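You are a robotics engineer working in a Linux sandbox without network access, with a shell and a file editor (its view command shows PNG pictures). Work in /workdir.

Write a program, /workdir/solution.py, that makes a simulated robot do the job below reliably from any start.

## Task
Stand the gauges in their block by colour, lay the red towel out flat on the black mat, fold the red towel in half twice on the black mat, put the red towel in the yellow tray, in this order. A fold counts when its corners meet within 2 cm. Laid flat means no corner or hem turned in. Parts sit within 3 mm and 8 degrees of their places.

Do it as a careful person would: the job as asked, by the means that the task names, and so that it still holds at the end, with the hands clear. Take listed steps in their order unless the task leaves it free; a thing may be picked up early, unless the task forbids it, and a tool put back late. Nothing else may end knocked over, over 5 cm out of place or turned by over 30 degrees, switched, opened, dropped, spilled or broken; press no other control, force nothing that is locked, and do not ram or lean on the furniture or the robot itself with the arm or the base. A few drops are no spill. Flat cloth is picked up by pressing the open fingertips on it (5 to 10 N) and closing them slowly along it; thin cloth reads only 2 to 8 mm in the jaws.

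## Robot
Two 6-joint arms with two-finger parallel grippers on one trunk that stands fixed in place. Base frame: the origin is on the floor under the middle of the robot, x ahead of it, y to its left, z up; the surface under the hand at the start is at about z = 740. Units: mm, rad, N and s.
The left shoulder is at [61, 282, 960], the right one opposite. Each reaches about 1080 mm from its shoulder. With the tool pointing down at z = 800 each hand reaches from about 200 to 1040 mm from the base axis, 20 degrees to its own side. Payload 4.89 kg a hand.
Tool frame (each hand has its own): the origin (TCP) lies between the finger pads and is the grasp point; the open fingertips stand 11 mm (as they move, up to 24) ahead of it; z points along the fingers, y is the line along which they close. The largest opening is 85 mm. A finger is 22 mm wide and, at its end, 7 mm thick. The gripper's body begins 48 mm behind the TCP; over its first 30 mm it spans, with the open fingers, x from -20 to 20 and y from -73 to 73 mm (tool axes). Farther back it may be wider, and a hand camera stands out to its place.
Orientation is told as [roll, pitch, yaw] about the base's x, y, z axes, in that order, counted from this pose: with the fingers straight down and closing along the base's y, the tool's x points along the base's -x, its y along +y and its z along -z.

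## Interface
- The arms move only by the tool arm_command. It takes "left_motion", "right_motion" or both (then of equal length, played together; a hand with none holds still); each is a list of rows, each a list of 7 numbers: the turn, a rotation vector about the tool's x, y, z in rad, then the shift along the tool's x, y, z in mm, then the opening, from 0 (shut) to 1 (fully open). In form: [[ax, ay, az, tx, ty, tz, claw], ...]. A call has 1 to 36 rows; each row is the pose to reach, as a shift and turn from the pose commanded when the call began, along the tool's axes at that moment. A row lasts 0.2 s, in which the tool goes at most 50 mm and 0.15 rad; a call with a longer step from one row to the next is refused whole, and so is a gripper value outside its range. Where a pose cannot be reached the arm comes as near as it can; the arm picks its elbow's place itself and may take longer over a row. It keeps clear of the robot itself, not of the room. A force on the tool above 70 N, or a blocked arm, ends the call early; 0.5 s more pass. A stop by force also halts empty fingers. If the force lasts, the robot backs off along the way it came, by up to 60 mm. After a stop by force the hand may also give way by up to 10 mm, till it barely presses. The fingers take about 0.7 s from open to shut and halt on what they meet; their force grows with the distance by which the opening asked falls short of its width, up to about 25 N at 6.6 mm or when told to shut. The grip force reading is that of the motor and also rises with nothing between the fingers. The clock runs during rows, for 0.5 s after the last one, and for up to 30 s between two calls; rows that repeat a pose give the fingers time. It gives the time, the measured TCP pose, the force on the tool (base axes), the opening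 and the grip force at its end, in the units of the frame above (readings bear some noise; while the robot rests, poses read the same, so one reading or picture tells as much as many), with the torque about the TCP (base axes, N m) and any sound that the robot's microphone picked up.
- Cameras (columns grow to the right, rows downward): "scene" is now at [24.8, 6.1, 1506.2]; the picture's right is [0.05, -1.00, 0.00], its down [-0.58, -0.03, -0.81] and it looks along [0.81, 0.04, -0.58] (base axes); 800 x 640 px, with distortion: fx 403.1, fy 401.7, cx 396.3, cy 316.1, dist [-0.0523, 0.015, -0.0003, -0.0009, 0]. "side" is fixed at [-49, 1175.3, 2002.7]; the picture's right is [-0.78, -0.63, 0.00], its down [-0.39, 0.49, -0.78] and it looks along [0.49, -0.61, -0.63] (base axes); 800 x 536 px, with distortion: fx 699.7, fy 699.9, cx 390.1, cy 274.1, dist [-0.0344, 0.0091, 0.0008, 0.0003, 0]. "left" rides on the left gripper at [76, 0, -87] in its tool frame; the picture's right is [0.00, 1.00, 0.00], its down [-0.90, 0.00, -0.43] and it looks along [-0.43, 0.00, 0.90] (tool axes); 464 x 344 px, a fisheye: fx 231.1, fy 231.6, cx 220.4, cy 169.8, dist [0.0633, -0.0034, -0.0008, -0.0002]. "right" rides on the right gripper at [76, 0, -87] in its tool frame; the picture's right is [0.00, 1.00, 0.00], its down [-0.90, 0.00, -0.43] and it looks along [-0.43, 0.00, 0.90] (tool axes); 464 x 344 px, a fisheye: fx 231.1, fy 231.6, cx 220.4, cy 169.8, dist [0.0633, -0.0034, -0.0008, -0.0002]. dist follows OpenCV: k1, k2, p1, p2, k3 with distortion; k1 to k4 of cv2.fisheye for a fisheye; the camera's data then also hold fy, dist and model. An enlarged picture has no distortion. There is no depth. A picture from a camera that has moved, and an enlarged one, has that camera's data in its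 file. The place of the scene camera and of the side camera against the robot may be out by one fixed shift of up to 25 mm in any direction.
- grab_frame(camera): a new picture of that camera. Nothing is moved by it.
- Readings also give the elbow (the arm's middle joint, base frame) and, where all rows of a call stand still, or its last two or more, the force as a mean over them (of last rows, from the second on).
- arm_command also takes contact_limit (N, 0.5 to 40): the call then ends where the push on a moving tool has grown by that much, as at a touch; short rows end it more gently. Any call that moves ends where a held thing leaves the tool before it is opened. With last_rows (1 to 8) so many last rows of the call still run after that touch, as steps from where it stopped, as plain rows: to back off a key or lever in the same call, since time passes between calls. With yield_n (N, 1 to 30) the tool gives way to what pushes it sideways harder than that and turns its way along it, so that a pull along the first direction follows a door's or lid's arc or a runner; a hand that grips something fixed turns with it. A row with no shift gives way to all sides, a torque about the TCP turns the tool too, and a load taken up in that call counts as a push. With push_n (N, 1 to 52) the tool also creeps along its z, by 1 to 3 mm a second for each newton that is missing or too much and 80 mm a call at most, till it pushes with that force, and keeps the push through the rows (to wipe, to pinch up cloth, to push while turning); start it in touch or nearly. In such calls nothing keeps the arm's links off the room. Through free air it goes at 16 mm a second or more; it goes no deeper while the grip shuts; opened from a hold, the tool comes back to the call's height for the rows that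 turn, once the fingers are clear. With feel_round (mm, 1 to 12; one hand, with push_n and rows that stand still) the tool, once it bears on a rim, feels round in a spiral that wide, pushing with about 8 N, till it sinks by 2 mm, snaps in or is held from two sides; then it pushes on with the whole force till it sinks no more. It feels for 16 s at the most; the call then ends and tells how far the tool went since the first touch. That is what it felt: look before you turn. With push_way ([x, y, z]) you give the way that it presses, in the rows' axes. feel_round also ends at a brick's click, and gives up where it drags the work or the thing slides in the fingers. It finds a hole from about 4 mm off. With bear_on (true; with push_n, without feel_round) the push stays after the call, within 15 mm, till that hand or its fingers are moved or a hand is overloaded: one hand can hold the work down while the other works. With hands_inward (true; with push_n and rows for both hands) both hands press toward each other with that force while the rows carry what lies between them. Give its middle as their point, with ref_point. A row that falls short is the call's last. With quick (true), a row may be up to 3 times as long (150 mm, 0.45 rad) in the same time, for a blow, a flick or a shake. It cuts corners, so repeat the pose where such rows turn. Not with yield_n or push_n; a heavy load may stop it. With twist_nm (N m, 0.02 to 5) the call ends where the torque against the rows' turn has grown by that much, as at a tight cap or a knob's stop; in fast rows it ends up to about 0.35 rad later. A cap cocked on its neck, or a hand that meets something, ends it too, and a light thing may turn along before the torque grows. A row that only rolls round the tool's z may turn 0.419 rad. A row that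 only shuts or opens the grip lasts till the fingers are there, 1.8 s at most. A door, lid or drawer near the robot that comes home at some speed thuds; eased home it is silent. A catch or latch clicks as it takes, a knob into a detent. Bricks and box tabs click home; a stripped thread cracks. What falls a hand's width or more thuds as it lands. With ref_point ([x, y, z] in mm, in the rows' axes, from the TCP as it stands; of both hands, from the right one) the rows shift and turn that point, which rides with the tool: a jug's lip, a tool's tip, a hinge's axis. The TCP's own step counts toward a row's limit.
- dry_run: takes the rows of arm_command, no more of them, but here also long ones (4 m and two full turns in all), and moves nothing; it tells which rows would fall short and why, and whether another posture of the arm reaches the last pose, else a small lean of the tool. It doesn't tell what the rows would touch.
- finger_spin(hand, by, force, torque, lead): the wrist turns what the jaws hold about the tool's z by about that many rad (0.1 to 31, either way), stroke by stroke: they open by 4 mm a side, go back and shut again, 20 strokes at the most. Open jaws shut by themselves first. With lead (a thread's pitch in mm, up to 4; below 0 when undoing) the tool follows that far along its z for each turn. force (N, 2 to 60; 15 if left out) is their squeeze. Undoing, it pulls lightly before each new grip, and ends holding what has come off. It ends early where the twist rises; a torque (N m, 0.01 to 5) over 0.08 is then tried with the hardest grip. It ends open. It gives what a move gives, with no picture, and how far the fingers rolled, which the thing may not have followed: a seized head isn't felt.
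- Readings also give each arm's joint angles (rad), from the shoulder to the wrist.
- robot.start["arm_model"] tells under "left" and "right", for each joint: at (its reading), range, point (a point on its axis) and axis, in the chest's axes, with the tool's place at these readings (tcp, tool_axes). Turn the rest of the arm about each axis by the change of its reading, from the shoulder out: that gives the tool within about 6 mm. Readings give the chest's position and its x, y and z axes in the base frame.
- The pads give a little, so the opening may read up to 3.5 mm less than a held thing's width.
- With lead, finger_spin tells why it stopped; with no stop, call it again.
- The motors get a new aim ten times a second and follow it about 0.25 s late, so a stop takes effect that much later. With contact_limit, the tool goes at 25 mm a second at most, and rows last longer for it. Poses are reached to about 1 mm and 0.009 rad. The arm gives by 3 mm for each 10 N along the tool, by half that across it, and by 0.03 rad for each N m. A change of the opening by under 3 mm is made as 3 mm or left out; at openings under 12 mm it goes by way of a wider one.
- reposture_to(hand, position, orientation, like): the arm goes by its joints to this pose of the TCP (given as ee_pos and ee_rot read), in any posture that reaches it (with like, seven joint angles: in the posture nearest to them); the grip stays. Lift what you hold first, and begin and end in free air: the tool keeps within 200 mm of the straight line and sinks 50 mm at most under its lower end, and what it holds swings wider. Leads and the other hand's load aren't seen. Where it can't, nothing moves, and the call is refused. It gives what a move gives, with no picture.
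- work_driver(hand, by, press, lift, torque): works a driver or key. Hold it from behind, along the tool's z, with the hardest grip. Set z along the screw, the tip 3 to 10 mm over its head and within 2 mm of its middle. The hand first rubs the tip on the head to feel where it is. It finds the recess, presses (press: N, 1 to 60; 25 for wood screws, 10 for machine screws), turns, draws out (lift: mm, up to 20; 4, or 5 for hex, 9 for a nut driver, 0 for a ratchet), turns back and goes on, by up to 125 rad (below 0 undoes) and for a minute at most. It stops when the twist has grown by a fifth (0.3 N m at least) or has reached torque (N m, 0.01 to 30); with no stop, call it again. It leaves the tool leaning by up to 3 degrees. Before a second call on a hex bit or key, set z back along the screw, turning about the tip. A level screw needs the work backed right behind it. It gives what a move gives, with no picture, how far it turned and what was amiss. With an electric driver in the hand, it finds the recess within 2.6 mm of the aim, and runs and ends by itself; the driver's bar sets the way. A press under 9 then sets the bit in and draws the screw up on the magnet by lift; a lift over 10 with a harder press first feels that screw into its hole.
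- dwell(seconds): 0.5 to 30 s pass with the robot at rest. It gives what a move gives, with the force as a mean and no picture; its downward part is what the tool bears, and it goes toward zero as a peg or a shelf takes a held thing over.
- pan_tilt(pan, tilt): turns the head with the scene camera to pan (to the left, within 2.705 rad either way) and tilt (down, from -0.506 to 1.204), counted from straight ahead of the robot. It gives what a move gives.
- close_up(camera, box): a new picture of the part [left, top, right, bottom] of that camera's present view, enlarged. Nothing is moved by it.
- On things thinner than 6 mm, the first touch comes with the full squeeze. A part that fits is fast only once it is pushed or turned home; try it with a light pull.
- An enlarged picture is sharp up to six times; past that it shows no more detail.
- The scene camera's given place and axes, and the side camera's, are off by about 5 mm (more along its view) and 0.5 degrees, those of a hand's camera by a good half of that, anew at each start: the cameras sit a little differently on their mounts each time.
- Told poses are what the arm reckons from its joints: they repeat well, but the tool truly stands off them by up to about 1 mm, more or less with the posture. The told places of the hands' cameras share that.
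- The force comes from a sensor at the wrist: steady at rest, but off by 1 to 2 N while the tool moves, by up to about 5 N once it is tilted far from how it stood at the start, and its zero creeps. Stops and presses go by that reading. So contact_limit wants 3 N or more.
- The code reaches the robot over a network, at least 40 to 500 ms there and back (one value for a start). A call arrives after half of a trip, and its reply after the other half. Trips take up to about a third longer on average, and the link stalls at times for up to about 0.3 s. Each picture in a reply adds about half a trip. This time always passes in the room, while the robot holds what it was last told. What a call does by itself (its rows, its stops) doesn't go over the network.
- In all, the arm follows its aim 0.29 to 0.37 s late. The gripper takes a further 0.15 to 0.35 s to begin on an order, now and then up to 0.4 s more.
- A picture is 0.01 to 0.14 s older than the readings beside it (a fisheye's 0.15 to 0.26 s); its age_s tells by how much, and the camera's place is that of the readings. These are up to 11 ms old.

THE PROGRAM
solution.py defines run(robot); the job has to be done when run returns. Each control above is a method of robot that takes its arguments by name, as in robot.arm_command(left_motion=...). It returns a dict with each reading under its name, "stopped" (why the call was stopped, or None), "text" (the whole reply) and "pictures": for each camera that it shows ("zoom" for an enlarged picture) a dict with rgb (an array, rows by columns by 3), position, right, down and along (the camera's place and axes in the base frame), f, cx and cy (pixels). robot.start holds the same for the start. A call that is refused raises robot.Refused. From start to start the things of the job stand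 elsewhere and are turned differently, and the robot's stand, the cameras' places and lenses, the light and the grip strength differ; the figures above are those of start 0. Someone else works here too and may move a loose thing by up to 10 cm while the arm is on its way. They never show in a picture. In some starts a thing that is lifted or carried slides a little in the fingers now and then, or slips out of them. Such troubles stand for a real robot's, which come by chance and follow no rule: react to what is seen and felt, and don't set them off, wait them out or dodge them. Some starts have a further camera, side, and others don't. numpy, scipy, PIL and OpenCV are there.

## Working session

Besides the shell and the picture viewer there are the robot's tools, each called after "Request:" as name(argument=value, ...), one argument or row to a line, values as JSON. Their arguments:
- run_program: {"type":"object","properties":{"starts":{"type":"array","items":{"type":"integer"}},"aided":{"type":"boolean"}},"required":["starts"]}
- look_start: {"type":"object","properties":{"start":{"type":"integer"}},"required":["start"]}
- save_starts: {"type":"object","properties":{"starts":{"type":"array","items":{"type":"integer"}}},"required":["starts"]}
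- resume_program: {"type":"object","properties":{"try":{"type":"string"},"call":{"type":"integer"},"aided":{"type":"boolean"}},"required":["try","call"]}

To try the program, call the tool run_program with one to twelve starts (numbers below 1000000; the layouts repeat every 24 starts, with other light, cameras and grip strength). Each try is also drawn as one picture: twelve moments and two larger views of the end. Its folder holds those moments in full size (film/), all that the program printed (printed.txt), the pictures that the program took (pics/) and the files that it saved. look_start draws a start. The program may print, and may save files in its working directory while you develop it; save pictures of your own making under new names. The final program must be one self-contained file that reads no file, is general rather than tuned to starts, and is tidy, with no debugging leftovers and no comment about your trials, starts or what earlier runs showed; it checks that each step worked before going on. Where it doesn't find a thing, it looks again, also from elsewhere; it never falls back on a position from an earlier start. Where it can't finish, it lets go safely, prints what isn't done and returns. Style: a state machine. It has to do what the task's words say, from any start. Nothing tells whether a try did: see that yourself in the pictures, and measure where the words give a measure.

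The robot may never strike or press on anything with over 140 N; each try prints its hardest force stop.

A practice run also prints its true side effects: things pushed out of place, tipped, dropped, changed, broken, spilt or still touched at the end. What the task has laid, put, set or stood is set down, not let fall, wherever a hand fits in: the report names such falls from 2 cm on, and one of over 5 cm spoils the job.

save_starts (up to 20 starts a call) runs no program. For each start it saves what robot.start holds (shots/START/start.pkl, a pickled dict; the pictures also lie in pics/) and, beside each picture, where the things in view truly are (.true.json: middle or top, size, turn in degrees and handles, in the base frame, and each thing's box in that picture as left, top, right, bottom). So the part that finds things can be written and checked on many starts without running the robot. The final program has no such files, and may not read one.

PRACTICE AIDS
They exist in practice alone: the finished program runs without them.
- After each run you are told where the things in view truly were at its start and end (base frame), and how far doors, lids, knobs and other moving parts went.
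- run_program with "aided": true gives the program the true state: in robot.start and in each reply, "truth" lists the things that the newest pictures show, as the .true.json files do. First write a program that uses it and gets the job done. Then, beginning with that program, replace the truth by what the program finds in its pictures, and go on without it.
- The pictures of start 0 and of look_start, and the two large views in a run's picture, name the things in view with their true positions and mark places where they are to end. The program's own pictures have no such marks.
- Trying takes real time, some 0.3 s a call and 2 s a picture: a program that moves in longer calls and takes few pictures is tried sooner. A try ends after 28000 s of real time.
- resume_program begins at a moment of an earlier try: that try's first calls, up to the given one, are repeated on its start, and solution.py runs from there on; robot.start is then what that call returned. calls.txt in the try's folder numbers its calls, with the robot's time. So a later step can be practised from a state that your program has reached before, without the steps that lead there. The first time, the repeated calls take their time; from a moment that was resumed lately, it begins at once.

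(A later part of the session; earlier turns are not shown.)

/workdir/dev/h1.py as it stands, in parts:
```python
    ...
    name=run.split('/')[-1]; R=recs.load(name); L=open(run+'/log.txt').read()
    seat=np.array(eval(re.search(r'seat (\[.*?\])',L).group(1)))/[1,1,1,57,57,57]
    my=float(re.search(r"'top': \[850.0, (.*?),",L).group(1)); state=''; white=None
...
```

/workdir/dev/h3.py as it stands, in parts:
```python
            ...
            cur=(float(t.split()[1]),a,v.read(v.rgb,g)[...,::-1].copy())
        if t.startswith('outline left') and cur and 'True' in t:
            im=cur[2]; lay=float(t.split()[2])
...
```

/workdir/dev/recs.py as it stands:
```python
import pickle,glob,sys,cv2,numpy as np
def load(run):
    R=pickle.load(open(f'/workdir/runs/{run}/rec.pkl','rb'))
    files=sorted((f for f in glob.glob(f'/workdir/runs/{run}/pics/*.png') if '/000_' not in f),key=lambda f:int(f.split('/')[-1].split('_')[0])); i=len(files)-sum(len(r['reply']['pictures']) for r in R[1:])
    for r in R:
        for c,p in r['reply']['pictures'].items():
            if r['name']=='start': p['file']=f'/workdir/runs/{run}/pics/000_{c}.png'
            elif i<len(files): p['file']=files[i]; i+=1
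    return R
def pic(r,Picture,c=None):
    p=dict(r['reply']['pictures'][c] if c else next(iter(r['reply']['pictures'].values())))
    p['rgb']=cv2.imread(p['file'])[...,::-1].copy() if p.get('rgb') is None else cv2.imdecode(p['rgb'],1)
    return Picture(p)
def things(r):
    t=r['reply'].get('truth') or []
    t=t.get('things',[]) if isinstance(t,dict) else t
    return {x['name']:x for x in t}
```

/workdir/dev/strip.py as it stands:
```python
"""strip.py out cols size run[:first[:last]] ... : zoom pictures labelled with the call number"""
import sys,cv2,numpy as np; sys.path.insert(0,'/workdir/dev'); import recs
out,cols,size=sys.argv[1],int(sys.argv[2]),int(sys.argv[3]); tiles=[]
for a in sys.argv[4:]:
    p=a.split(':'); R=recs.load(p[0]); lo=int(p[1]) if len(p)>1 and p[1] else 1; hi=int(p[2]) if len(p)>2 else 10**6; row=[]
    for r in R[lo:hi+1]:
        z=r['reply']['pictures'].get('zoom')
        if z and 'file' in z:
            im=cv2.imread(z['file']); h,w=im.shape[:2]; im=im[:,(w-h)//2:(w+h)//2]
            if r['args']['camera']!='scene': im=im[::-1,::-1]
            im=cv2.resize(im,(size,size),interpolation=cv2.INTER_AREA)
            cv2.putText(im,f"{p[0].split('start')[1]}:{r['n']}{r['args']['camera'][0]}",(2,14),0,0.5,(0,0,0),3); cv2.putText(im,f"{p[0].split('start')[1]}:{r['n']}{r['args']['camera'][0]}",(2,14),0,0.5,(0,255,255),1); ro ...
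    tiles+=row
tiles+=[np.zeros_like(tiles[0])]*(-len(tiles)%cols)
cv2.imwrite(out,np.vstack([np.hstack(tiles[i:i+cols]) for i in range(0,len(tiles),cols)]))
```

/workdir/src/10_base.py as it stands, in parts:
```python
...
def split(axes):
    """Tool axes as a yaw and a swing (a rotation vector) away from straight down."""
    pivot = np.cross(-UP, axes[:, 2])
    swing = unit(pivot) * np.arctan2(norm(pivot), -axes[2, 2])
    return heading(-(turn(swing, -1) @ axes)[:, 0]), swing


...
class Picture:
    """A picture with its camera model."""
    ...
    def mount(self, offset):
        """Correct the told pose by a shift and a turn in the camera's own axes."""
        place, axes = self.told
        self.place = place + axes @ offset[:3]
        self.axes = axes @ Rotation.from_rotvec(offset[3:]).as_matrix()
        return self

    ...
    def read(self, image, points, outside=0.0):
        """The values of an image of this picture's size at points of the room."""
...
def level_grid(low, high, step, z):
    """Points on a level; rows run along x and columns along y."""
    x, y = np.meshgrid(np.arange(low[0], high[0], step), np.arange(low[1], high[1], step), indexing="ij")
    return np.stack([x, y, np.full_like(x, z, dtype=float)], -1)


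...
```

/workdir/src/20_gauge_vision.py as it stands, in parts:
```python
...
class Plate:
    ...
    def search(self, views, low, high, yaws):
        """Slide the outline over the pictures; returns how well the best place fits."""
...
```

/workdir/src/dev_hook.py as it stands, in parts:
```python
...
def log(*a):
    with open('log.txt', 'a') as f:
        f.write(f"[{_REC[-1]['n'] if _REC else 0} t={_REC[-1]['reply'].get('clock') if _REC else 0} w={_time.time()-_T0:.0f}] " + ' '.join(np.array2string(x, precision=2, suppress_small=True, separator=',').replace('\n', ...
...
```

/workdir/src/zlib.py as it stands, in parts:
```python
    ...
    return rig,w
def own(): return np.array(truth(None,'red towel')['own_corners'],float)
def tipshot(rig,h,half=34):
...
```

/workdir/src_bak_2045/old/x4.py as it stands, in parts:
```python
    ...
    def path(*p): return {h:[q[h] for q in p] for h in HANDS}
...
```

Request:
run_program(
  starts=[48,49,50,51,52,53,54,55,56,57,58,59],
  aided=true,
)

```text
start 48: the program ran to its end; ended at 644 s after 206 calls; force stops 0; side effects: none; picture: runs/036_start48/film.png
truly, at the start (base frame, mm): red pin gauge middle [699.0, 373.0, 751.0], turned -89.0 degrees; orange pin gauge middle [831.0, 287.0, 751.0], turned 4.0 degrees; yellow pin gauge middle [700.0, 322.0, 770.0], turned -101.0 degrees; green pin gauge middle [691.0, 480.0, 770.0], turned 111.0 degrees; blue pin gauge middle [637.0, 313.0, 770.0], turned -44.0 degrees; black pin gauge middle [809.0, 382.0, 774.0], turned -92.0 degrees; red towel middle [695.0, -354.0, 760.0], its own corners [[702.0, -393.0, 743.0], [715.0, -438.0, 763.0], [728.0, -441.0, 770.0], [660.0, -225.0, 741.0]], 26% lying open; black mat top [850.0, 30.0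, 742.0], turned -90.0 degrees; towel tray top [999.0, -385.0, 744.0], turned -90.0 degrees; grey drip stand middle [782.0, 383.0, 752.0], turned -92.0 degrees
truly, at the end (base frame, mm): red pin gauge middle [699.0, 373.0, 751.0], turned -89.0 degrees; orange pin gauge middle [831.0, 287.0, 751.0], turned 4.0 degrees; yellow pin gauge middle [700.0, 322.0, 770.0], turned -101.0 degrees; green pin gauge middle [691.0, 480.0, 770.0], turned 111.0 degrees; blue pin gauge middle [637.0, 313.0, 770.0], turned -44.0 degrees; black pin gauge middle [809.0, 382.0, 774.0], turned -92.0 degrees; red towel middle [699.0, 32.0, 748.0], its own corners [[772.0, 211.0, 743.0], [804.0, -100.0, 743.0], [731.0, -139.0, 743.0], [738.0, 184.0, 753.0]], 53% lying open; black mat top [850.0, 30.0, 742.0], turned -90.0 degrees; towel tray top [999.0, -385.0, 744.0], turned -90.0 degrees

start 49: the program ran to its end; ended at 571 s after 170 calls; force stops 0; side effects: none; picture: runs/036_start49/film.png
truly, at the start (base frame, mm): red pin gauge middle [679.0, 311.0, 750.0], turned 57.0 degrees; orange pin gauge middle [760.0, 227.0, 770.0], turned -8.0 degrees; yellow pin gauge middle [680.0, 235.0, 770.0], turned -94.0 degrees; green pin gauge middle [792.0, 433.0, 770.0], turned -177.0 degrees; blue pin gauge middle [802.0, 470.0, 770.0], turned -1.0 degrees; black pin gauge middle [850.0, 340.0, 767.0], turned -28.0 degrees; red towel middle [732.0, -362.0, 758.0], its own corners [[721.0, -381.0, 741.0], [746.0, -447.0, 758.0], [783.0, -449.0, 744.0], [714.0, -268.0, 741.0]], 23% lying open; black mat top [850.0, -20.0, 742.0], turned -90.0 degrees; towel tray top [1087.0, -376.0, 744.0], turned -88.0 degrees; grey drip stand middle [780.0, 320.0,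 752.0], turned -90.0 degrees
truly, at the end (base frame, mm): red pin gauge middle [679.0, 311.0, 750.0], turned 57.0 degrees; orange pin gauge middle [760.0, 227.0, 770.0], turned -8.0 degrees; yellow pin gauge middle [680.0, 235.0, 770.0], turned -94.0 degrees; green pin gauge middle [792.0, 433.0, 770.0], turned -177.0 degrees; blue pin gauge middle [802.0, 470.0, 770.0], turned -1.0 degrees; black pin gauge middle [850.0, 340.0, 767.0], turned -28.0 degrees; red towel middle [1071.0, -385.0, 748.0], its own corners [[1008.0, -472.0, 746.0], [990.0, -457.0, 745.0], [992.0, -454.0, 752.0], [994.0, -465.0, 754.0]], 27% lying open; black mat top [850.0, -20.0, 742.0], turned -90.0 degrees; towel tray top [1087.0, -376.0, 744.0], turned -88.0 degrees; yellow tray middle [1087.0, -376.0, 755.0], turned -88.0 degrees

start 50: the program ran to its end; ended at 737 s after 250 calls; force stops 2, the hardest at 70 N; side effects: none; picture: runs/036_start50/film.png
truly, at the start (base frame, mm): red pin gauge middle [686.0, 348.0, 750.0], turned -44.0 degrees; orange pin gauge middle [807.0, 320.0, 774.0], turned -90.0 degrees; yellow pin gauge middle [757.0, 279.0, 770.0], turned 15.0 degrees; green pin gauge middle [681.0, 460.0, 770.0], turned -6.0 degrees; blue pin gauge middle [682.0, 415.0, 770.0], turned -71.0 degrees; black pin gauge middle [847.0, 391.0, 770.0], turned -146.0 degrees; red towel middle [748.0, -345.0, 761.0], its own corners [[740.0, -364.0, 741.0], [728.0, -433.0, 759.0], [718.0, -407.0, 773.0], [702.0, -234.0, 741.0]], 23% lying open; black mat top [850.0, 30.0, 742.0], turned -90.0 degrees; towel tray top [1053.0, -366.0, 744.0], turned -70.0 degrees; grey drip stand middle [780.0, 370.0, 752.0], turned -90.0 degrees
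truly, at the end (base frame, mm): red pin gauge middle [686.0, 348.0, 750.0], turned -44.0 degrees; orange pin gauge middle [807.0, 320.0, 774.0], turned -90.0 degrees; yellow pin gauge middle [757.0, 279.0, 770.0], turned 15.0 degrees; green pin gauge middle [681.0, 460.0, 770.0], turned -6.0 degrees; blue pin gauge middle [682.0, 415.0, 770.0], turned -71.0 degrees; black pin gauge middle [847.0, 391.0, 770.0], turned -146.0 degrees; red towel middle [771.0, 25.0, 745.0], its own corners [[690.0, 184.0, 743.0], [715.0, -142.0, 743.0], [702.0, -141.0, 753.0], [690.0, 178.0, 755.0]], 49% lying open; black mat top [850.0, 30.0, 742.0], turned -90.0 degrees; towel tray top [1053.0, -366.0, 744.0], turned -70.0 degrees; grey drip stand middle [780.0, 370.0, 752.0], turned -90.0 degrees

start 51: the program ran to its end; ended at 700 s after 237 calls; force stops 0; side effects: none; picture: runs/036_start51/film.png
truly, at the start (base frame, mm): red pin gauge middle [753.0, 470.0, 774.0], turned -90.0 degrees; orange pin gauge middle [821.0, 352.0, 752.0], turned -179.0 degrees; yellow pin gauge middle [676.0, 418.0, 770.0], turned 39.0 degrees; green pin gauge middle [732.0, 562.0, 770.0], turned 15.0 degrees; blue pin gauge middle [743.0, 612.0, 770.0], turned 159.0 degrees; black pin gauge middle [851.0, 530.0, 770.0], turned 60.0 degrees; red towel middle [720.0, -260.0, 763.0], its own corners [[699.0, -278.0, 741.0], [706.0, -336.0, 759.0], [710.0, -346.0, 751.0], [692.0, -154.0, 741.0]], 22% lying open; black mat top [850.0, 130.0, 742.0], turned -90.0 degrees; towel tray top [1079.0, -261.0, 744.0], turned -59.0 degrees; grey drip stand middle [780.0, 470.0, 752.0], turned -90.0 degrees
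truly, at the end (base frame, mm): red pin gauge middle [753.0, 470.0, 774.0], turned -90.0 degrees; orange pin gauge middle [821.0, 352.0, 752.0], turned -179.0 degrees; yellow pin gauge middle [676.0, 418.0, 770.0], turned 39.0 degrees; green pin gauge middle [732.0, 562.0, 770.0], turned 15.0 degrees; blue pin gauge middle [743.0, 612.0, 770.0], turned 159.0 degrees; black pin gauge middle [851.0, 530.0, 770.0], turned 60.0 degrees; red towel middle [1074.0, -288.0, 748.0], its own corners [[1066.0, -392.0, 745.0], [1051.0, -398.0, 745.0], [1045.0, -391.0, 746.0], [1047.0, -392.0, 745.0]], 27% lying open; black mat top [850.0, 130.0, 742.0], turned -90.0 degrees; towel tray top [1079.0, -261.0, 744.0], turned -59.0 degrees; yellow tray middle [1079.0, -261.0, 755.0], turned -59.0 degrees; grey drip stand middle [780.0, 470.0, 752.0], turned -90.0 degrees

start 52: the program ran to its end; ended at 591 s after 208 calls; force stops 0; side effects: none; picture: runs/036_start52/film.png
truly, at the start (base frame, mm): red pin gauge middle [708.0, 293.0, 750.0], turned -168.0 degrees; orange pin gauge middle [815.0, 250.0, 770.0], turned 21.0 degrees; yellow pin gauge middle [755.0, 257.0, 750.0], turned -9.0 degrees; green pin gauge middle [840.0, 415.0, 774.0], turned -97.0 degrees; blue pin gauge middle [646.0, 269.0, 770.0], turned -178.0 degrees; black pin gauge middle [833.0, 365.0, 774.0], turned -97.0 degrees; red towel middle [716.0, -390.0, 762.0], its own corners [[697.0, -409.0, 741.0], [729.0, -478.0, 747.0], [673.0, -445.0, 771.0], [749.0, -326.0, 741.0]], 20% lying open; black mat top [850.0, -20.0, 742.0], turned -90.0 degrees; towel tray top [1074.0, -411.0, 744.0], turned -82.0 degrees; grey drip stand middle [807.0, 369.0, 752.0], turned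 -97.0 degrees
truly, at the end (base frame, mm): red pin gauge middle [708.0, 293.0, 750.0], turned -168.0 degrees; orange pin gauge middle [815.0, 250.0, 770.0], turned 21.0 degrees; yellow pin gauge middle [755.0, 257.0, 750.0], turned -9.0 degrees; green pin gauge middle [840.0, 415.0, 774.0], turned -97.0 degrees; blue pin gauge middle [646.0, 269.0, 770.0], turned -178.0 degrees; black pin gauge middle [833.0, 365.0, 774.0], turned -97.0 degrees; red towel middle [715.0, -51.0, 753.0], its own corners [[625.0, -161.0, 743.0], [623.0, -159.0, 741.0], [635.0, 113.0, 743.0], [870.0, 17.0, 743.0]], 52% lying open; black mat top [850.0, -20.0, 742.0], turned -90.0 degrees; towel tray top [1074.0, -411.0, 744.0], turned -82.0 degrees

start 53: the program ran to its end; ended at 635 s after 189 calls; force stops 0; side effects: none; picture: runs/036_start53/film.png
truly, at the start (base frame, mm): red pin gauge middle [668.0, 370.0, 750.0], turned -73.0 degrees; orange pin gauge middle [832.0, 219.0, 770.0], turned 59.0 degrees; yellow pin gauge middle [712.0, 274.0, 770.0], turned 71.0 degrees; green pin gauge middle [833.0, 441.0, 770.0], turned -51.0 degrees; blue pin gauge middle [639.0, 425.0, 770.0], turned -133.0 degrees; black pin gauge middle [807.0, 320.0, 774.0], turned -90.0 degrees; red towel middle [724.0, -401.0, 760.0], its own corners [[721.0, -420.0, 741.0], [760.0, -488.0, 754.0], [755.0, -486.0, 775.0], [663.0, -297.0, 741.0]], 24% lying open; black mat top [850.0, -20.0, 742.0], turned -90.0 degrees; towel tray top [1055.0, -417.0, 744.0], turned -98.0 degrees; grey drip stand middle [780.0, 320.0, 752.0], turned -90.0 degrees
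truly, at the end (base frame, mm): red pin gauge middle [668.0, 370.0, 750.0], turned -73.0 degrees; orange pin gauge middle [832.0, 219.0, 770.0], turned 59.0 degrees; yellow pin gauge middle [712.0, 274.0, 770.0], turned 71.0 degrees; green pin gauge middle [833.0, 441.0, 770.0], turned -51.0 degrees; blue pin gauge middle [639.0, 425.0, 770.0], turned -133.0 degrees; black pin gauge middle [807.0, 320.0, 774.0], turned -90.0 degrees; red towel middle [730.0, -182.0, 750.0], its own corners [[864.0, -243.0, 743.0], [653.0, -21.0, 746.0], [689.0, -17.0, 743.0], [790.0, -255.0, 741.0]], 38% lying open; black mat top [850.0, -20.0, 742.0], turned -90.0 degrees; towel tray top [1055.0, -417.0, 744.0], turned -98.0 degrees

start 54: the program ran to its end; ended at 723 s after 227 calls; force stops 0; side effects: none; picture: runs/036_start54/film.png
truly, at the start (base frame, mm): red pin gauge middle [644.0, 337.0, 750.0], turned -4.0 degrees; orange pin gauge middle [826.0, 259.0, 751.0], turned 174.0 degrees; yellow pin gauge middle [666.0, 270.0, 770.0], turned 126.0 degrees; green pin gauge middle [645.0, 486.0, 770.0], turned 142.0 degrees; blue pin gauge middle [704.0, 450.0, 770.0], turned 120.0 degrees; black pin gauge middle [807.0, 370.0, 774.0], turned -90.0 degrees; red towel middle [741.0, -336.0, 760.0], its own corners [[731.0, -364.0, 741.0], [734.0, -412.0, 766.0], [739.0, -415.0, 766.0], [700.0, -224.0, 741.0]], 23% lying open; black mat top [850.0, 30.0, 742.0], turned -90.0 degrees; towel tray top [1080.0, -365.0, 744.0], turned -84.0 degrees; grey drip stand middle [780.0, 370.0, 752.0], turned -90.0 degrees
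truly, at the end (base frame, mm): red pin gauge middle [644.0, 337.0, 750.0], turned -4.0 degrees; orange pin gauge middle [826.0, 259.0, 751.0], turned 174.0 degrees; yellow pin gauge middle [666.0, 270.0, 770.0], turned 126.0 degrees; green pin gauge middle [645.0, 486.0, 770.0], turned 142.0 degrees; blue pin gauge middle [704.0, 450.0, 770.0], turned 120.0 degrees; black pin gauge middle [807.0, 370.0, 774.0], turned -90.0 degrees; red towel middle [857.0, 24.0, 743.0], its own corners [[711.0, 199.0, 743.0], [681.0, -123.0, 743.0], [1005.0, -153.0, 743.0], [995.0, 148.0, 743.0]], 99% lying open; black mat top [850.0, 30.0, 742.0], turned -90.0 degrees; towel tray top [1080.0, -365.0, 744.0], turned -84.0 degrees; grey drip stand middle [780.0, 370.0, 752.0], turned -90.0 degrees

start 55: the program ran to its end; ended at 848 s after 249 calls; force stops 0; side effects: none; picture: runs/036_start55/film.png
truly, at the start (base frame, mm): red pin gauge middle [711.0, 364.0, 750.0], turned 174.0 degrees; orange pin gauge middle [839.0, 288.0, 770.0], turned 34.0 degrees; yellow pin gauge middle [774.0, 264.0, 770.0], turned -54.0 degrees; green pin gauge middle [895.0, 516.0, 770.0], turned 132.0 degrees; blue pin gauge middle [852.0, 533.0, 770.0], turned -100.0 degrees; black pin gauge middle [853.0, 439.0, 770.0], turned 87.0 degrees; red towel middle [723.0, -347.0, 758.0], its own corners [[727.0, -388.0, 744.0], [746.0, -439.0, 763.0], [731.0, -414.0, 763.0], [697.0, -238.0, 741.0]], 28% lying open; black mat top [850.0, 30.0, 742.0], turned -90.0 degrees; towel tray top [1066.0, -339.0, 744.0], turned -85.0 degrees; grey drip stand middle [780.0, 370.0, 752.0], turned -90.0 degrees
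truly, at the end (base frame, mm): red pin gauge middle [711.0, 364.0, 750.0], turned 174.0 degrees; orange pin gauge middle [839.0, 288.0, 770.0], turned 34.0 degrees; yellow pin gauge middle [774.0, 264.0, 770.0], turned -54.0 degrees; green pin gauge middle [895.0, 516.0, 770.0], turned 132.0 degrees; blue pin gauge middle [852.0, 533.0, 770.0], turned -100.0 degrees; black pin gauge middle [853.0, 439.0, 770.0], turned 87.0 degrees; red towel middle [1068.0, -358.0, 749.0], its own corners [[990.0, -434.0, 751.0], [999.0, -441.0, 754.0], [1002.0, -442.0, 745.0], [1022.0, -440.0, 769.0]], 26% lying open; black mat top [850.0, 30.0, 742.0], turned -90.0 degrees; towel tray top [1066.0, -339.0, 744.0], turned -85.0 degrees; yellow tray middle [1066.0, -339.0, 755.0], turned -85.0 degrees

start 56: the program ran to its end; ended at 515 s after 166 calls; force stops 0; side effects: none; picture: runs/036_start56/film.png
truly, at the start (base frame, mm): red pin gauge middle [698.0, 377.0, 751.0], turned -87.0 degrees; orange pin gauge middle [846.0, 282.0, 770.0], turned -179.0 degrees; yellow pin gauge middle [696.0, 303.0, 751.0], turned -93.0 degrees; green pin gauge middle [922.0, 532.0, 770.0], turned -134.0 degrees; blue pin gauge middle [762.0, 491.0, 770.0], turned 135.0 degrees; black pin gauge middle [853.0, 356.0, 770.0], turned 96.0 degrees; red towel middle [718.0, -347.0, 760.0], its own corners [[723.0, -379.0, 745.0], [724.0, -434.0, 754.0], [715.0, -435.0, 756.0], [690.0, -228.0, 741.0]], 22% lying open; black mat top [850.0, 30.0, 742.0], turned -90.0 degrees; towel tray top [1060.0, -366.0, 744.0], turned -105.0 degrees; grey drip stand middle [780.0, 370.0, 752.0], turned -90.0 degrees
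truly, at the end (base frame, mm): red pin gauge middle [698.0, 377.0, 751.0], turned -87.0 degrees; orange pin gauge middle [846.0, 282.0, 770.0], turned -179.0 degrees; yellow pin gauge middle [696.0, 303.0, 751.0], turned -93.0 degrees; green pin gauge middle [922.0, 532.0, 770.0], turned -134.0 degrees; blue pin gauge middle [762.0, 491.0, 770.0], turned 135.0 degrees; black pin gauge middle [853.0, 356.0, 770.0], turned 96.0 degrees; red towel middle [811.0, 28.0, 743.0], its own corners [[673.0, 214.0, 747.0], [624.0, -112.0, 743.0], [949.0, -158.0, 743.0], [997.0, 162.0, 753.0]], 100% lying open; black mat top [850.0, 30.0, 742.0], turned -90.0 degrees; towel tray top [1060.0, -366.0, 744.0], turned -105.0 degrees

start 57: the program ran to its end; ended at 642 s after 203 calls; force stops 0; side effects: none; picture: runs/036_start57/film.png
truly, at the start (base frame, mm): red pin gauge middle [688.0, 299.0, 750.0], turned 177.0 degrees; orange pin gauge middle [807.0, 320.0, 774.0], turned -90.0 degrees; yellow pin gauge middle [660.0, 367.0, 770.0], turned 19.0 degrees; green pin gauge middle [873.0, 491.0, 770.0], turned -67.0 degrees; blue pin gauge middle [674.0, 483.0, 770.0], turned -50.0 degrees; black pin gauge middle [807.0, 370.0, 774.0], turned -90.0 degrees; red towel middle [734.0, -344.0, 759.0], its own corners [[728.0, -379.0, 741.0], [733.0, -431.0, 768.0], [730.0, -417.0, 774.0], [733.0, -235.0, 741.0]], 25% lying open; black mat top [850.0, 30.0, 742.0], turned -90.0 degrees; towel tray top [1017.0, -335.0, 744.0], turned -93.0 degrees
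truly, at the end (base frame, mm): red pin gauge middle [688.0, 299.0, 750.0], turned 177.0 degrees; orange pin gauge middle [807.0, 320.0, 774.0], turned -90.0 degrees; yellow pin gauge middle [660.0, 367.0, 770.0], turned 19.0 degrees; green pin gauge middle [873.0, 491.0, 770.0], turned -67.0 degrees; blue pin gauge middle [674.0, 483.0, 770.0], turned -50.0 degrees; black pin gauge middle [807.0, 370.0, 774.0], turned -90.0 degrees; red towel middle [1017.0, -341.0, 748.0], its own corners [[928.0, -408.0, 750.0], [947.0, -415.0, 749.0], [930.0, -406.0, 745.0], [930.0, -403.0, 746.0]], 26% lying open; black mat top [850.0, 30.0, 742.0], turned -90.0 degrees; towel tray top [1017.0, -335.0, 744.0], turned -93.0 degrees; yellow tray middle [1017.0, -335.0, 755.0], turned -93.0 degrees

start 58: the program ran to its end; ended at 763 s after 223 calls; force stops 0; side effects: none; picture: runs/036_start58/film.png
truly, at the start (base frame, mm): red pin gauge middle [706.0, 391.0, 750.0], turned 174.0 degrees; orange pin gauge middle [749.0, 270.0, 770.0], turned 48.0 degrees; yellow pin gauge middle [659.0, 340.0, 770.0], turned 119.0 degrees; green pin gauge middle [842.0, 487.0, 770.0], turned -33.0 degrees; blue pin gauge middle [654.0, 406.0, 770.0], turned -48.0 degrees; black pin gauge middle [807.0, 370.0, 774.0], turned -90.0 degrees; red towel middle [736.0, -334.0, 760.0], its own corners [[733.0, -362.0, 741.0], [733.0, -417.0, 755.0], [739.0, -423.0, 752.0], [707.0, -216.0, 741.0]], 23% lying open; black mat top [850.0, 30.0, 742.0], turned -90.0 degrees; towel tray top [1054.0, -338.0, 744.0], turned -86.0 degrees; grey drip stand middle [780.0, 370.0, 752.0], turned -90.0 degrees
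truly, at the end (base frame, mm): red pin gauge middle [706.0, 391.0, 750.0], turned 174.0 degrees; orange pin gauge middle [749.0, 270.0, 770.0], turned 48.0 degrees; yellow pin gauge middle [659.0, 340.0, 770.0], turned 119.0 degrees; green pin gauge middle [842.0, 487.0, 770.0], turned -33.0 degrees; blue pin gauge middle [654.0, 406.0, 770.0], turned -48.0 degrees; black pin gauge middle [807.0, 370.0, 774.0], turned -90.0 degrees; red towel middle [1048.0, -348.0, 750.0], its own corners [[959.0, -412.0, 753.0], [985.0, -423.0, 748.0], [964.0, -418.0, 745.0], [965.0, -418.0, 747.0]], 24% lying open; black mat top [850.0, 30.0, 742.0], turned -90.0 degrees; towel tray top [1054.0, -338.0, 744.0], turned -86.0 degrees; yellow tray middle [1054.0, -338.0, 755.0], turned -86.0 degrees

start 59: the program ran to its end; ended at 625 s after 208 calls; force stops 0; side effects: none; picture: runs/036_start59/film.png
truly, at the start (base frame, mm): red pin gauge middle [647.0, 440.0, 750.0], turned 177.0 degrees; orange pin gauge middle [796.0, 380.0, 770.0], turned 169.0 degrees; yellow pin gauge middle [711.0, 368.0, 751.0], turned -60.0 degrees; green pin gauge middle [827.0, 596.0, 770.0], turned -19.0 degrees; blue pin gauge middle [684.0, 511.0, 770.0], turned -135.0 degrees; black pin gauge middle [844.0, 478.0, 770.0], turned -81.0 degrees; red towel middle [713.0, -270.0, 759.0], its own corners [[704.0, -292.0, 741.0], [739.0, -359.0, 760.0], [711.0, -321.0, 769.0], [648.0, -175.0, 741.0]], 23% lying open; black mat top [850.0, 130.0, 742.0], turned -90.0 degrees; towel tray top [1011.0, -275.0, 744.0], turned -87.0 degrees; grey drip stand middle [780.0, 470.0, 752.0], turned -90.0 degrees
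truly, at the end (base frame, mm): red pin gauge middle [647.0, 440.0, 750.0], turned 177.0 degrees; orange pin gauge middle [796.0, 380.0, 770.0], turned 169.0 degrees; yellow pin gauge middle [711.0, 368.0, 751.0], turned -60.0 degrees; green pin gauge middle [827.0, 596.0, 770.0], turned -19.0 degrees; blue pin gauge middle [684.0, 511.0, 770.0], turned -135.0 degrees; black pin gauge middle [844.0, 478.0, 770.0], turned -81.0 degrees; red towel middle [812.0, 145.0, 743.0], its own corners [[674.0, 330.0, 743.0], [626.0, 5.0, 743.0], [952.0, -40.0, 743.0], [976.0, 268.0, 743.0]], 100% lying open; black mat top [850.0, 130.0, 742.0], turned -90.0 degrees; towel tray top [1011.0, -275.0, 744.0], turned -87.0 degrees
```

```bash
cd /workdir; python3 dev/brief.py 036 | cut -c1-900
```

```text
48 [2435s] T418 SW1.0/302 a91 56:L=0.98 BR[3,2,7,3] BR[3,6,12,3] ROLL[4,4,11,3] 83:S=1.00 89:S=1.00 95:S=1.01 H6[146,146] 107:ONCE=5 c2.8 w2.0 116:LAID=15 121:TWICE=15 126:TWICE=15 sc3.20 134:AT RIM=25 136:IN TRA=25 141:STOWED=25 CYCLE DONE T334 T331 T338 SW6.2/294 a52 a48 a50 a52 206:L=0.53
49 [1909s] T381 T392 SW2.9/296 a72 a63 a71 74:L=0.83 HEM 78:!miss HEM a79 a82 102:L=0.84 108:S=0.96 114:S=0.96 120:S=1.01 H9[141,143] 132:ONCE=7 c2.5 w2.5 141:LAID=13 146:TWICE=13 151:TWICE=13 sc3.50 159:AT RIM=25 161:IN TRA=24 166:STOWED=25 CYCLE DONE
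50 [2414s] T352 T420 SW1.4/308 a91 68:L=0.98 BR[7,7,8,2] BR[6,6,11,1] 87:S=1.00 93:S=1.00 99:S=1.00 H6[143,139] 113:ONCE=7 c2.6 w2.0 122:LAID=14 127:TWICE=14 132:TWICE=14 sc4.30 140:AT RIM=38 142:IN TRA=31 147:STOWED=30 CYCLE DONE T335 T401 SW5.5/272 a64 a54 a68 212:L=0.93 218:S=0.96 224:S=0.99 BR[2,14,2,1] 236:S=1.01 H17[143,133]
51 [2203s] T403 SW2.6/264 a73 a64 a80 62:L=0.97 BR[4,1,9,5] HEM a89 84:L=0.99 BR[2,5,4,1] BR[1,3,2,5] HEM a79 a70 a84 119:L=0.94 125:S=0.99 BR[1,5,5,0] 138:S=1.01 HEM a84 152:L=0.96 158:S=1.00 BR[0,4,16,1] ROLL[1,5,17,2] 180:S=1.00 186:S=1.00 H11[142,136] 199:ONCE=11 c2.5 w2.1 208:LAID=12 213:TWICE=12 218:TWICE=12 sc3.20 226:AT RIM=25 228:IN TRA=22 233:STOWED=21 CYCLE DONE
52 [1990s] T328 T397 SW4.7/243 a66 a60 a73 74:L=0.94 80:S=1.00 BR[5,2,11,0] 93:S=1.01 H35[141,159] HEM a91 119:L=0.97 125:S=1.00 BR[3,4,5,0] HEM a90 146:L=0.93 152:S=1.00 BR[4,4,7,0] BR[5,4,6,0] H38[142,160] HEM 181:!miss HEM a59 a57 a57 208:L=0.52
53 [1938s] T366 T411 SW1.8/294 a86 68:L=0.94 74:S=0.99 BR[4,5,5,1] BR[5,4,20,0] ROLL[4,4,19,0] 100:S=1.00 106:S=1.00 112:S=1.01 118:S=1.01 H17[144,136] 130:ONCE=19 c2.3 w2.0 139:LAID=14 144:TWICE=15 149:TWICE=15 sc3.20 157:AT RIM=28 159:IN TRA=29 164:STOWED=29 CYCLE DONE T322 182:!miss
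54 [1973s] T403 SW1.4/287 a88 56:L=0.93 62:S=0.98 BR[2,4,17,1] ROLL[3,4,20,2] HEM 80:!miss BR[5,4,22,6] HEM a88 108:L=0.94 114:S=0.99 BR[2,6,2,15] ROLL[2,3,2,17] 134:S=1.00 140:S=1.01 146:S=1.01 152:S=1.01 HEM 157:!has slipped from the fingers HEM 169:!miss HEM a78 a69 a76 196:L=0.85 202:S=1.00 208:S=1.00 BR[19,3,3,1] ROLL[20,3,4,1] BR[29,3,4,2]
55 [2596s] T310 T423 SW6.1/289 a65 a61 a75 73:L=0.87 HEM 77:!miss HEM a89 98:L=0.96 104:S=1.00 BR[2,17,0,21] 117:S=0.99 123:S=1.01 ROLL[1,17,1,0] HEM 132:!miss BR[3,21,4,21] ROLL[3,23,4,20] T411 SW7.7/260 a86 185:L=0.94 191:S=1.01 BR[1,2,4,2] H20[144,140] 211:ONCE=21 c2.3 w2.1 220:LAID=33 225:TWICE=36 230:TWICE=36 sc3.10 238:AT RIM=33 240:IN TRA=37 245:STOWED=37 CYCLE DONE
56 [1739s] T405 SW0.9/308 a86 56:L=0.97 62:S=1.00 H15[141,138] 74:ONCE=25 c2.3 w2.0 83:LAID=32 88:TWICE=29 T309 T391 SW1.4/294 a91 130:L=1.00 BR[8,0,1,1] 142:S=0.99 148:S=0.99 154:S=1.02 160:S=0.99 166:S=1.02
57 [2308s] T347 T334 T360 SW3.9/270 a75 a70 a63 a76 88:L=0.76 HEM 92:!miss HEM a67 a61 a69 119:L=0.68 HEM a95 133:L=0.98 BR[4,9,6,7] BR[6,4,5,10] 153:S=1.01 H12[142,140] 165:ONCE=17 c2.5 w2.0 174:LAID=11 179:TWICE=11 184:TWICE=11 sc3.50 192:AT RIM=13 194:IN TRA=21 199:STOWED=21 CYCLE DONE
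58 [2336s] 29:!miss T365 T392 a40 69:L=0.46 T411 SW1.6/300 a82 100:L=0.89 106:S=0.95 112:S=0.99 BR[3,6,19,2] BR[5,4,34,2] HEM 129:!miss HEM a82 150:L=0.93 HEM a94 166:L=1.01 BR[4,5,2,11] H6[147,143] 185:ONCE=6 c2.7 w2.1 194:LAID=30 199:TWICE=29 204:TWICE=29 sc2.30 212:AT RIM=27 214:IN TRA=30 219:STOWED=29 CYCLE DONE
59 [1800s] T340 T346 T409 SW1.8/296 a88 79:L=0.90 85:S=0.92 91:S=0.99 BR[1,7,3,17] ROLL[1,7,3,17] 111:S=1.00 117:S=1.01 123:S=1.01 HEM 127:!miss BR[2,3,5,17] HEM a85 156:L=0.91 162:S=1.00 BR[18,2,2,1] ROLL[18,2,2,1] HEM 177:!miss 190:S=1.00 196:S=1.01 202:S=1.00 208:S=1.01
```

```bash
cd /workdir; for s in 48 49 50 51 53 57 58; do echo == $s; grep -E "\] (clamped|once|laid|twice|scooped|at rim|in tray)" runs/036_start$s/log.txt | sed -E -e 's/ t=[0-9.None]* w=[0-9]*//' -e 's/  */ /g' -e 's/(once ERR1=[0-9]+|twice ERR2=[0-9]+) \[\[.*\]\] len/\1 len/' -e 's/gap.*\|/|/' | awk '!/twice/ || !seen++' | cut -c1-200; done
```

```text
== 48
[107] once ERR1=5 len [331.,166.,330.,161.] | [[589,-134,728],[589,194,732],[587,196,732],[587,-131,731]] 0.49
[111] clamped [571.3, 23.4,742.3] 2.80 [1.7,1.9,2. ] | [[586,-133,731],[588,194,732],[586,195,733],[585,-130,734]] 0.5
[116] laid ERR2=15 2.80 [-0.09,-0.4 , 5.8 ] [-0.15,-0.1 , 0.59] | [[646,21,744],[633,27,743],[635,27,745],[646,20,743]] 0.25
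[121] twice ERR2=15 len [167.,177.,169.,166.] | [[646,21,745],[633,27,743],[635,26,745],[646,20,743]] 0.27
[132] scooped 3.20 | [[645,23,744],[632,30,743],[633,29,745],[646,20,743]] 0.24
[134] at rim ERR2=25 | [[736,-464,743],[738,-477,743],[754,-481,743],[738,-463,741]] 0.22
[136] in tray 50.00 ERR2=25 | [[920,-469,748],[922,-481,747],[939,-485,747],[921,-469,746]] 0.24
== 49
[132] once ERR1=7 len [331.,161.,326.,164.] | [[583,185,734],[581,-142,736],[587,-143,733],[587,182,734]] 0.51
[136] clamped [572.7, 15.6,743.1] 2.50 [ 3.2, 0.4,-4.9] | [[583,184,735],[581,-142,737],[587,-143,733],[586,182,735]] 0.51
[141] laid ERR2=13 2.80 [ 1.91,-0.1 , 4.9 ] [ 0.53, 0.29,-0.19] | [[636,-25,746],[646,-27,743],[649,-26,745],[636,-24,745]] 0.24
[146] twice ERR2=13 len [168.,173.,172.,168.] | [[636,-25,746],[646,-27,743],[649,-26,745],[636,-23,744]] 0.27
[157] scooped 3.50 | [[636,-26,745],[646,-27,743],[648,-25,745],[636,-22,744]] 0.24
[159] at rim ERR2=25 | [[847,-481,744],[828,-468,741],[828,-465,746],[831,-476,750]] 0.22
[161] in tray 37.04 ERR2=24 | [[1010,-471,746],[992,-457,745],[994,-454,752],[996,-465,754]] 0.24
== 50
[113] once ERR1=7 len [330.,160.,327.,163.] | [[586,191,730],[586,-132,731],[589,-137,728],[586,190,728]] 0.49
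[117] clamped [570. , 22.7,743.4] 2.60 [ 0.6,-1.1, 1.6] | [[584,191,732],[584,-131,734],[587,-137,730],[584,189,730]] 0.5
[122] laid ERR2=14 2.60 [0.41,0.2 ,4.8 ] [-0.56,-0.05, 0.27] | [[633,28,747],[645,27,743],[646,29,744],[632,31,746]] 0.26
[127] twice ERR2=14 len [168.,180.,171.,166.] | [[633,28,747],[645,27,743],[646,29,744],[632,31,746]] 0.28
[138] scooped 4.30 | [[628,20,743],[645,27,743],[644,30,745],[630,32,749]] 0.25
[140] at rim ERR2=38 | [[885,-552,741],[849,-540,741],[850,-540,743],[862,-553,748]] 0.22
[142] in tray 50.00 ERR2=31 | [[1054,-489,745],[1024,-481,745],[1026,-481,747],[1037,-493,753]] 0.24
== 51
[199] once ERR1=11 len [333.,163.,328.,161.] | [[589,255,730],[590,254,729],[585,-74,733],[583,-68,742]] 0.49
[203] clamped [571.5, 86.2,742.1] 2.50 [-1.8, 0.1, 0.6] | [[588,255,730],[590,253,729],[583,-73,735],[583,-68,742]] 0.49
[208] laid ERR2=12 2.90 [0.21,0.6 ,4.5 ] [-0.6 ,-0.4 ,-0.13] | [[639,81,745],[636,83,743],[648,84,744],[646,82,743]] 0.25
[213] twice ERR2=12 len [170.,178.,171.,168.] | [[639,82,745],[636,83,743],[648,84,744],[646,82,743]] 0.27
[224] scooped 3.20 | [[637,84,745],[635,88,743],[647,89,743],[646,82,743]] 0.24
[226] at rim ERR2=25 | [[922,-472,742],[905,-477,740],[897,-470,742],[900,-472,741]] 0.22
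[228] in tray 31.71 ERR2=22 | [[1067,-392,746],[1052,-397,745],[1045,-391,746],[1047,-392,745]] 0.23
== 53
[130] once ERR1=19 len [330.,157.,329.,162.] | [[579,180,732],[587,-139,748],[588,-150,733],[581,174,730]] 0.5
[134] clamped [570.1, 8.5,742.1] 2.30 [ 1. ,-1.8,-1.8] | [[578,179,734],[588,-139,750],[587,-150,735],[580,174,732]] 0.51
[139] laid ERR2=14 2.90 [-1.29, 0. , 5.4 ] [-0.59,-0.26, 0.43] | [[632,-26,751],[641,-34,743],[641,-32,744],[630,-28,750]] 0.24
[144] twice ERR2=15 len [167.,176.,171.,167.] | [[630,-29,752],[641,-35,743],[641,-33,745],[629,-30,751]] 0.27
[155] scooped 3.20 | [[628,-32,749],[641,-35,743],[641,-32,745],[630,-28,751]] 0.24
[157] at rim ERR2=28 | [[810,-486,744],[793,-464,741],[793,-465,749],[800,-478,756]] 0.22
[159] in tray 50.00 ERR2=29 | [[985,-498,748],[972,-472,745],[971,-474,753],[976,-486,760]] 0.23
== 57
[165] once ERR1=17 len [336.,167.,323.,165.] | [[585,191,737],[592,176,739],[589,-132,746],[594,-133,745]] 0.49
[169] clamped [570.7, 22.8,742.2] 2.50 [-0.7,-2.5,-0.1] | [[585,191,738],[592,176,740],[589,-132,746],[594,-133,745]] 0.49
[174] laid ERR2=11 2.80 [ 0.41,-0.8 , 4.6 ] [ 0.22,-0.3 , 0.96] | [[642,28,743],[645,21,747],[645,18,743],[649,20,744]] 0.24
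[179] twice ERR2=11 len [171.,169.,172.,166.] | [[642,27,743],[645,21,747],[645,17,743],[649,19,744]] 0.26
[190] scooped 3.50 | [[641,31,743],[643,25,747],[645,17,743],[648,22,743]] 0.23
[192] at rim ERR2=13 | [[753,-401,743],[766,-401,746],[757,-400,741],[756,-396,742]] 0.21
[194] in tray 50.00 ERR2=21 | [[929,-409,750],[948,-415,749],[931,-406,745],[931,-403,747]] 0.24
== 58
[185] once ERR1=6 len [333.,167.,325.,160.] | [[581,193,738],[581,187,739],[583,-137,739],[584,-135,735]] 0.49
[189] clamped [570.9, 21.2,742.4] 2.70 [-0.9, 0.7, 2.5] | [[581,193,738],[581,187,740],[583,-137,740],[584,-135,737]] 0.5
[194] laid ERR2=30 2.70 [-1.59, 0.7 , 6.2 ] [-1.3 , 0.16, 0.67] | [[636,33,749],[629,4,743],[641,26,743],[639,24,744]] 0.24
[199] twice ERR2=29 len [167.,176.,173.,173.] | [[635,30,750],[629,2,743],[641,23,743],[639,22,744]] 0.26
[210] scooped 2.30 | [[635,30,749],[630,5,743],[641,23,743],[639,22,744]] 0.23
[212] at rim ERR2=27 | [[789,-428,749],[814,-438,744],[791,-431,741],[794,-432,742]] 0.21
[214] in tray 50.00 ERR2=30 | [[965,-412,753],[993,-423,748],[969,-418,745],[971,-418,747]] 0.23
```

```bash
cd /workdir; python3 dev/strip.py dev/v.png 6 270 036_start48:107:141 036_start49:132:166 036_start50:113:147 036_start57:165:199 036_start58:185:219
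```

```text
(no output)
```

View /workdir/dev/v.png

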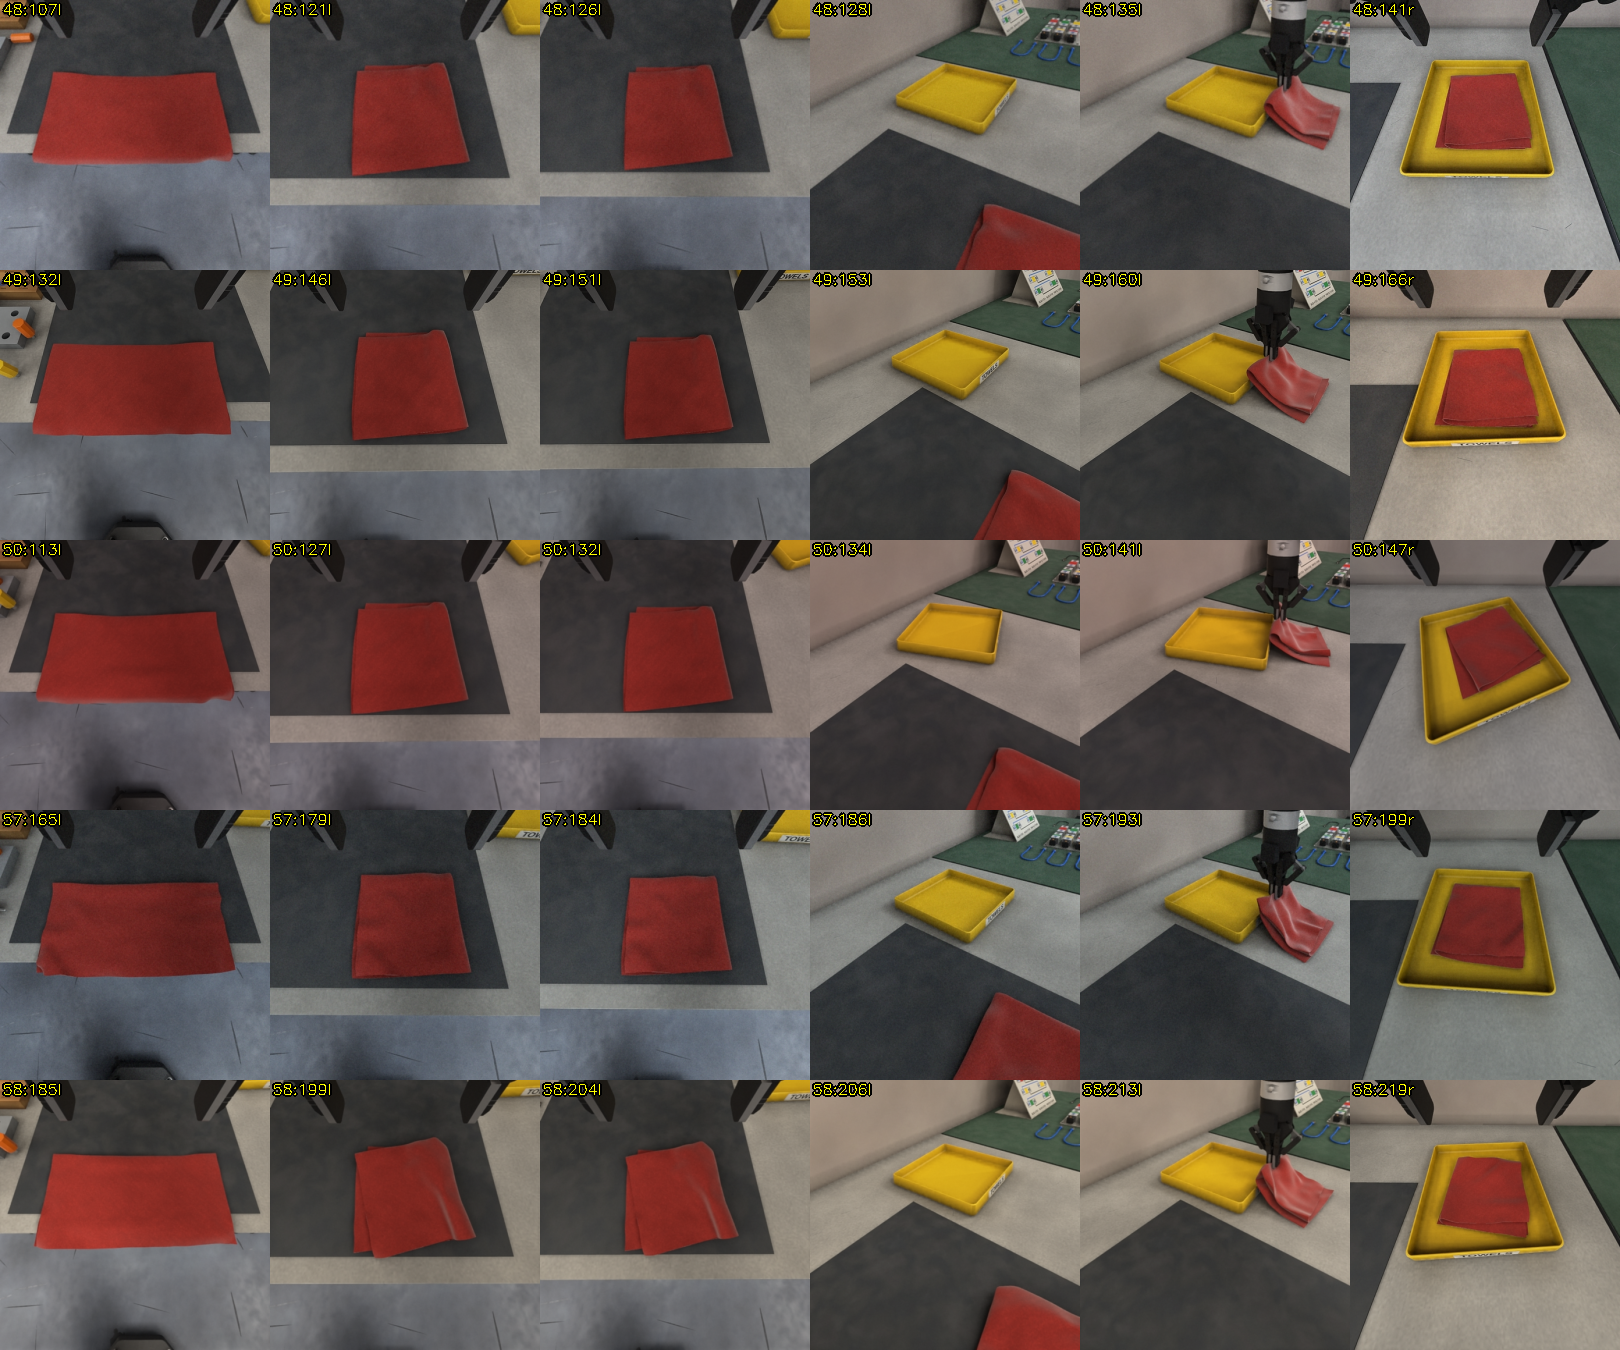

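```bash
cd /workdir
cat > dev/dog.py <<'EOF'
"""dog.py run:call ... : crops round each corner in the outline pictures"""
import sys,glob,re,numpy as np,cv2,pickle; sys.path[:0]=['/workdir','/workdir/dev']
import recs, solution as S
tiles=[]
for a in sys.argv[1:]:
    name,k,*ns=a.split(':'); R=recs.load(name); L=open(f'/workdir/runs/{name}/log.txt').read()
    m=re.search(r'seat (\[.*?\])',L); seat=np.array(eval(m.group(1)))/[1,1,1,57,57,57] if m else np.zeros(6)
    for n in map(int,ns):
        z=dict(R[n]['reply']['pictures']['zoom']); z['rgb']=cv2.imread(z['file'])[:,:,::-1]; v=S.Picture(z).mount(seat)
        C=np.array(recs.things(R[n])['red towel']['own_corners']); c=C[int(k)]
        g=S.level_grid(c[:2]-55,c[:2]+55,0.5,743); im=np.clip(v.read(v.rgb,g)[::-1,::-1,::-1]*1.4,0,255).astype(np.uint8).copy()
        cv2.circle(im,(110,110),2,(0,255,0),1); cv2.putText(im,f'{name[-2:]}:{n} c{k} z{c[2]:.0f}',(2,14),0,0.5,(0,255,255),1); tiles.append(im)
tiles+=[np.zeros_like(tiles[0])]*(-len(tiles)%7)
cv2.imwrite('/workdir/dev/v.png',np.vstack([np.hstack(tiles[i:i+7]) for i in range(0,len(tiles),7)]))
EOF
for s in 54 59 55 58 51 53 56 57 50; do echo == $s; grep -E "outline left (0.9|1.0)|quad|turn out" runs/036_start$s/log.txt | sed -E -e 's/ t=[0-9.None]* w=[0-9]*//' -e 's/  */ /g' -e 's/outline left//' -e 's/.*quad.*gap/gap/' -e 's/bulge.*//' -e 's/.*turn out (True|False).*/\1/' -e 's/True \|//' | tr '\n' ' ' | sed -E 's/(\[[0-9]+\] [01]\.)/\n\1/g' | cut -c1-130 | head -${N:-9}; echo; done
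```

```text
== 54
gap [10.,22.,56.,33.]  [56]  0.93  [[932,-147,743],[948,176,743],[641,194,743],[665,-130,747]] 0.93 gap [3.,4.,2.,4.]  [62]  0.98 

== 59
gap [13.,71.,39.,14.]  [79]  0.90  [[925,283,746],[606,263,741],[646,-33,745],[892,-18,743]] 0.89 gap [ 3.,25., 1.,17.]  [85]  0.9

== 55
gap [47.,16.,23.,46.]  gap [ 4., 1.,23., 3.]  gap [ 1., 2.,21., 5.]  [98]  0.96  [[1017,187,743],[1001,-133,743],[717,-136,758],[7

== 58
gap [56.,24.,52., 8.]  gap [55.,23.,54., 8.]  gap [ 26., 1., 12.,194.]  gap [ 7., 7.,10., 1.]  [106]  0.95  [[925,-114,743],[972,1

== 51
gap [32.,63.,29.,24.]  [62]  0.97  [[635,278,743],[948,278,751],[951,-43,743],[632,-28,759]] 0.96 gap [4.,1.,9.,5.]  True [70]  0.

== 53
gap [ 3.,108., 29., 25.]  [68]  0.94  [[641,139,743],[635,-176,743],[930,-204,744],[946,118,743]] 0.94 gap [7.,7.,7.,2.]  [74]  0.

== 56
gap [47., 5.,70., 4.]  [56]  0.97  [[943,-132,743],[944,197,745],[631,191,744],[623,-105,756]] 0.98 gap [ 2., 7.,11., 5.]  [62]  1

== 57
gap [ 8.,11.,69.,28.]  gap [ 2.,19., 3.,18.]  gap [ 1.,13., 3.,20.]  gap [10.,18., 0., 9.]  [133]  0.98  [[1011,180,743],[699,170,

== 50
gap [ 1.,40.,48.,42.]  [68]  0.98  [[637,192,744],[623,-125,741],[946,-134,743],[945,192,743]] 0.98 gap [7.,7.,8.,2.]  True [75]  
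```

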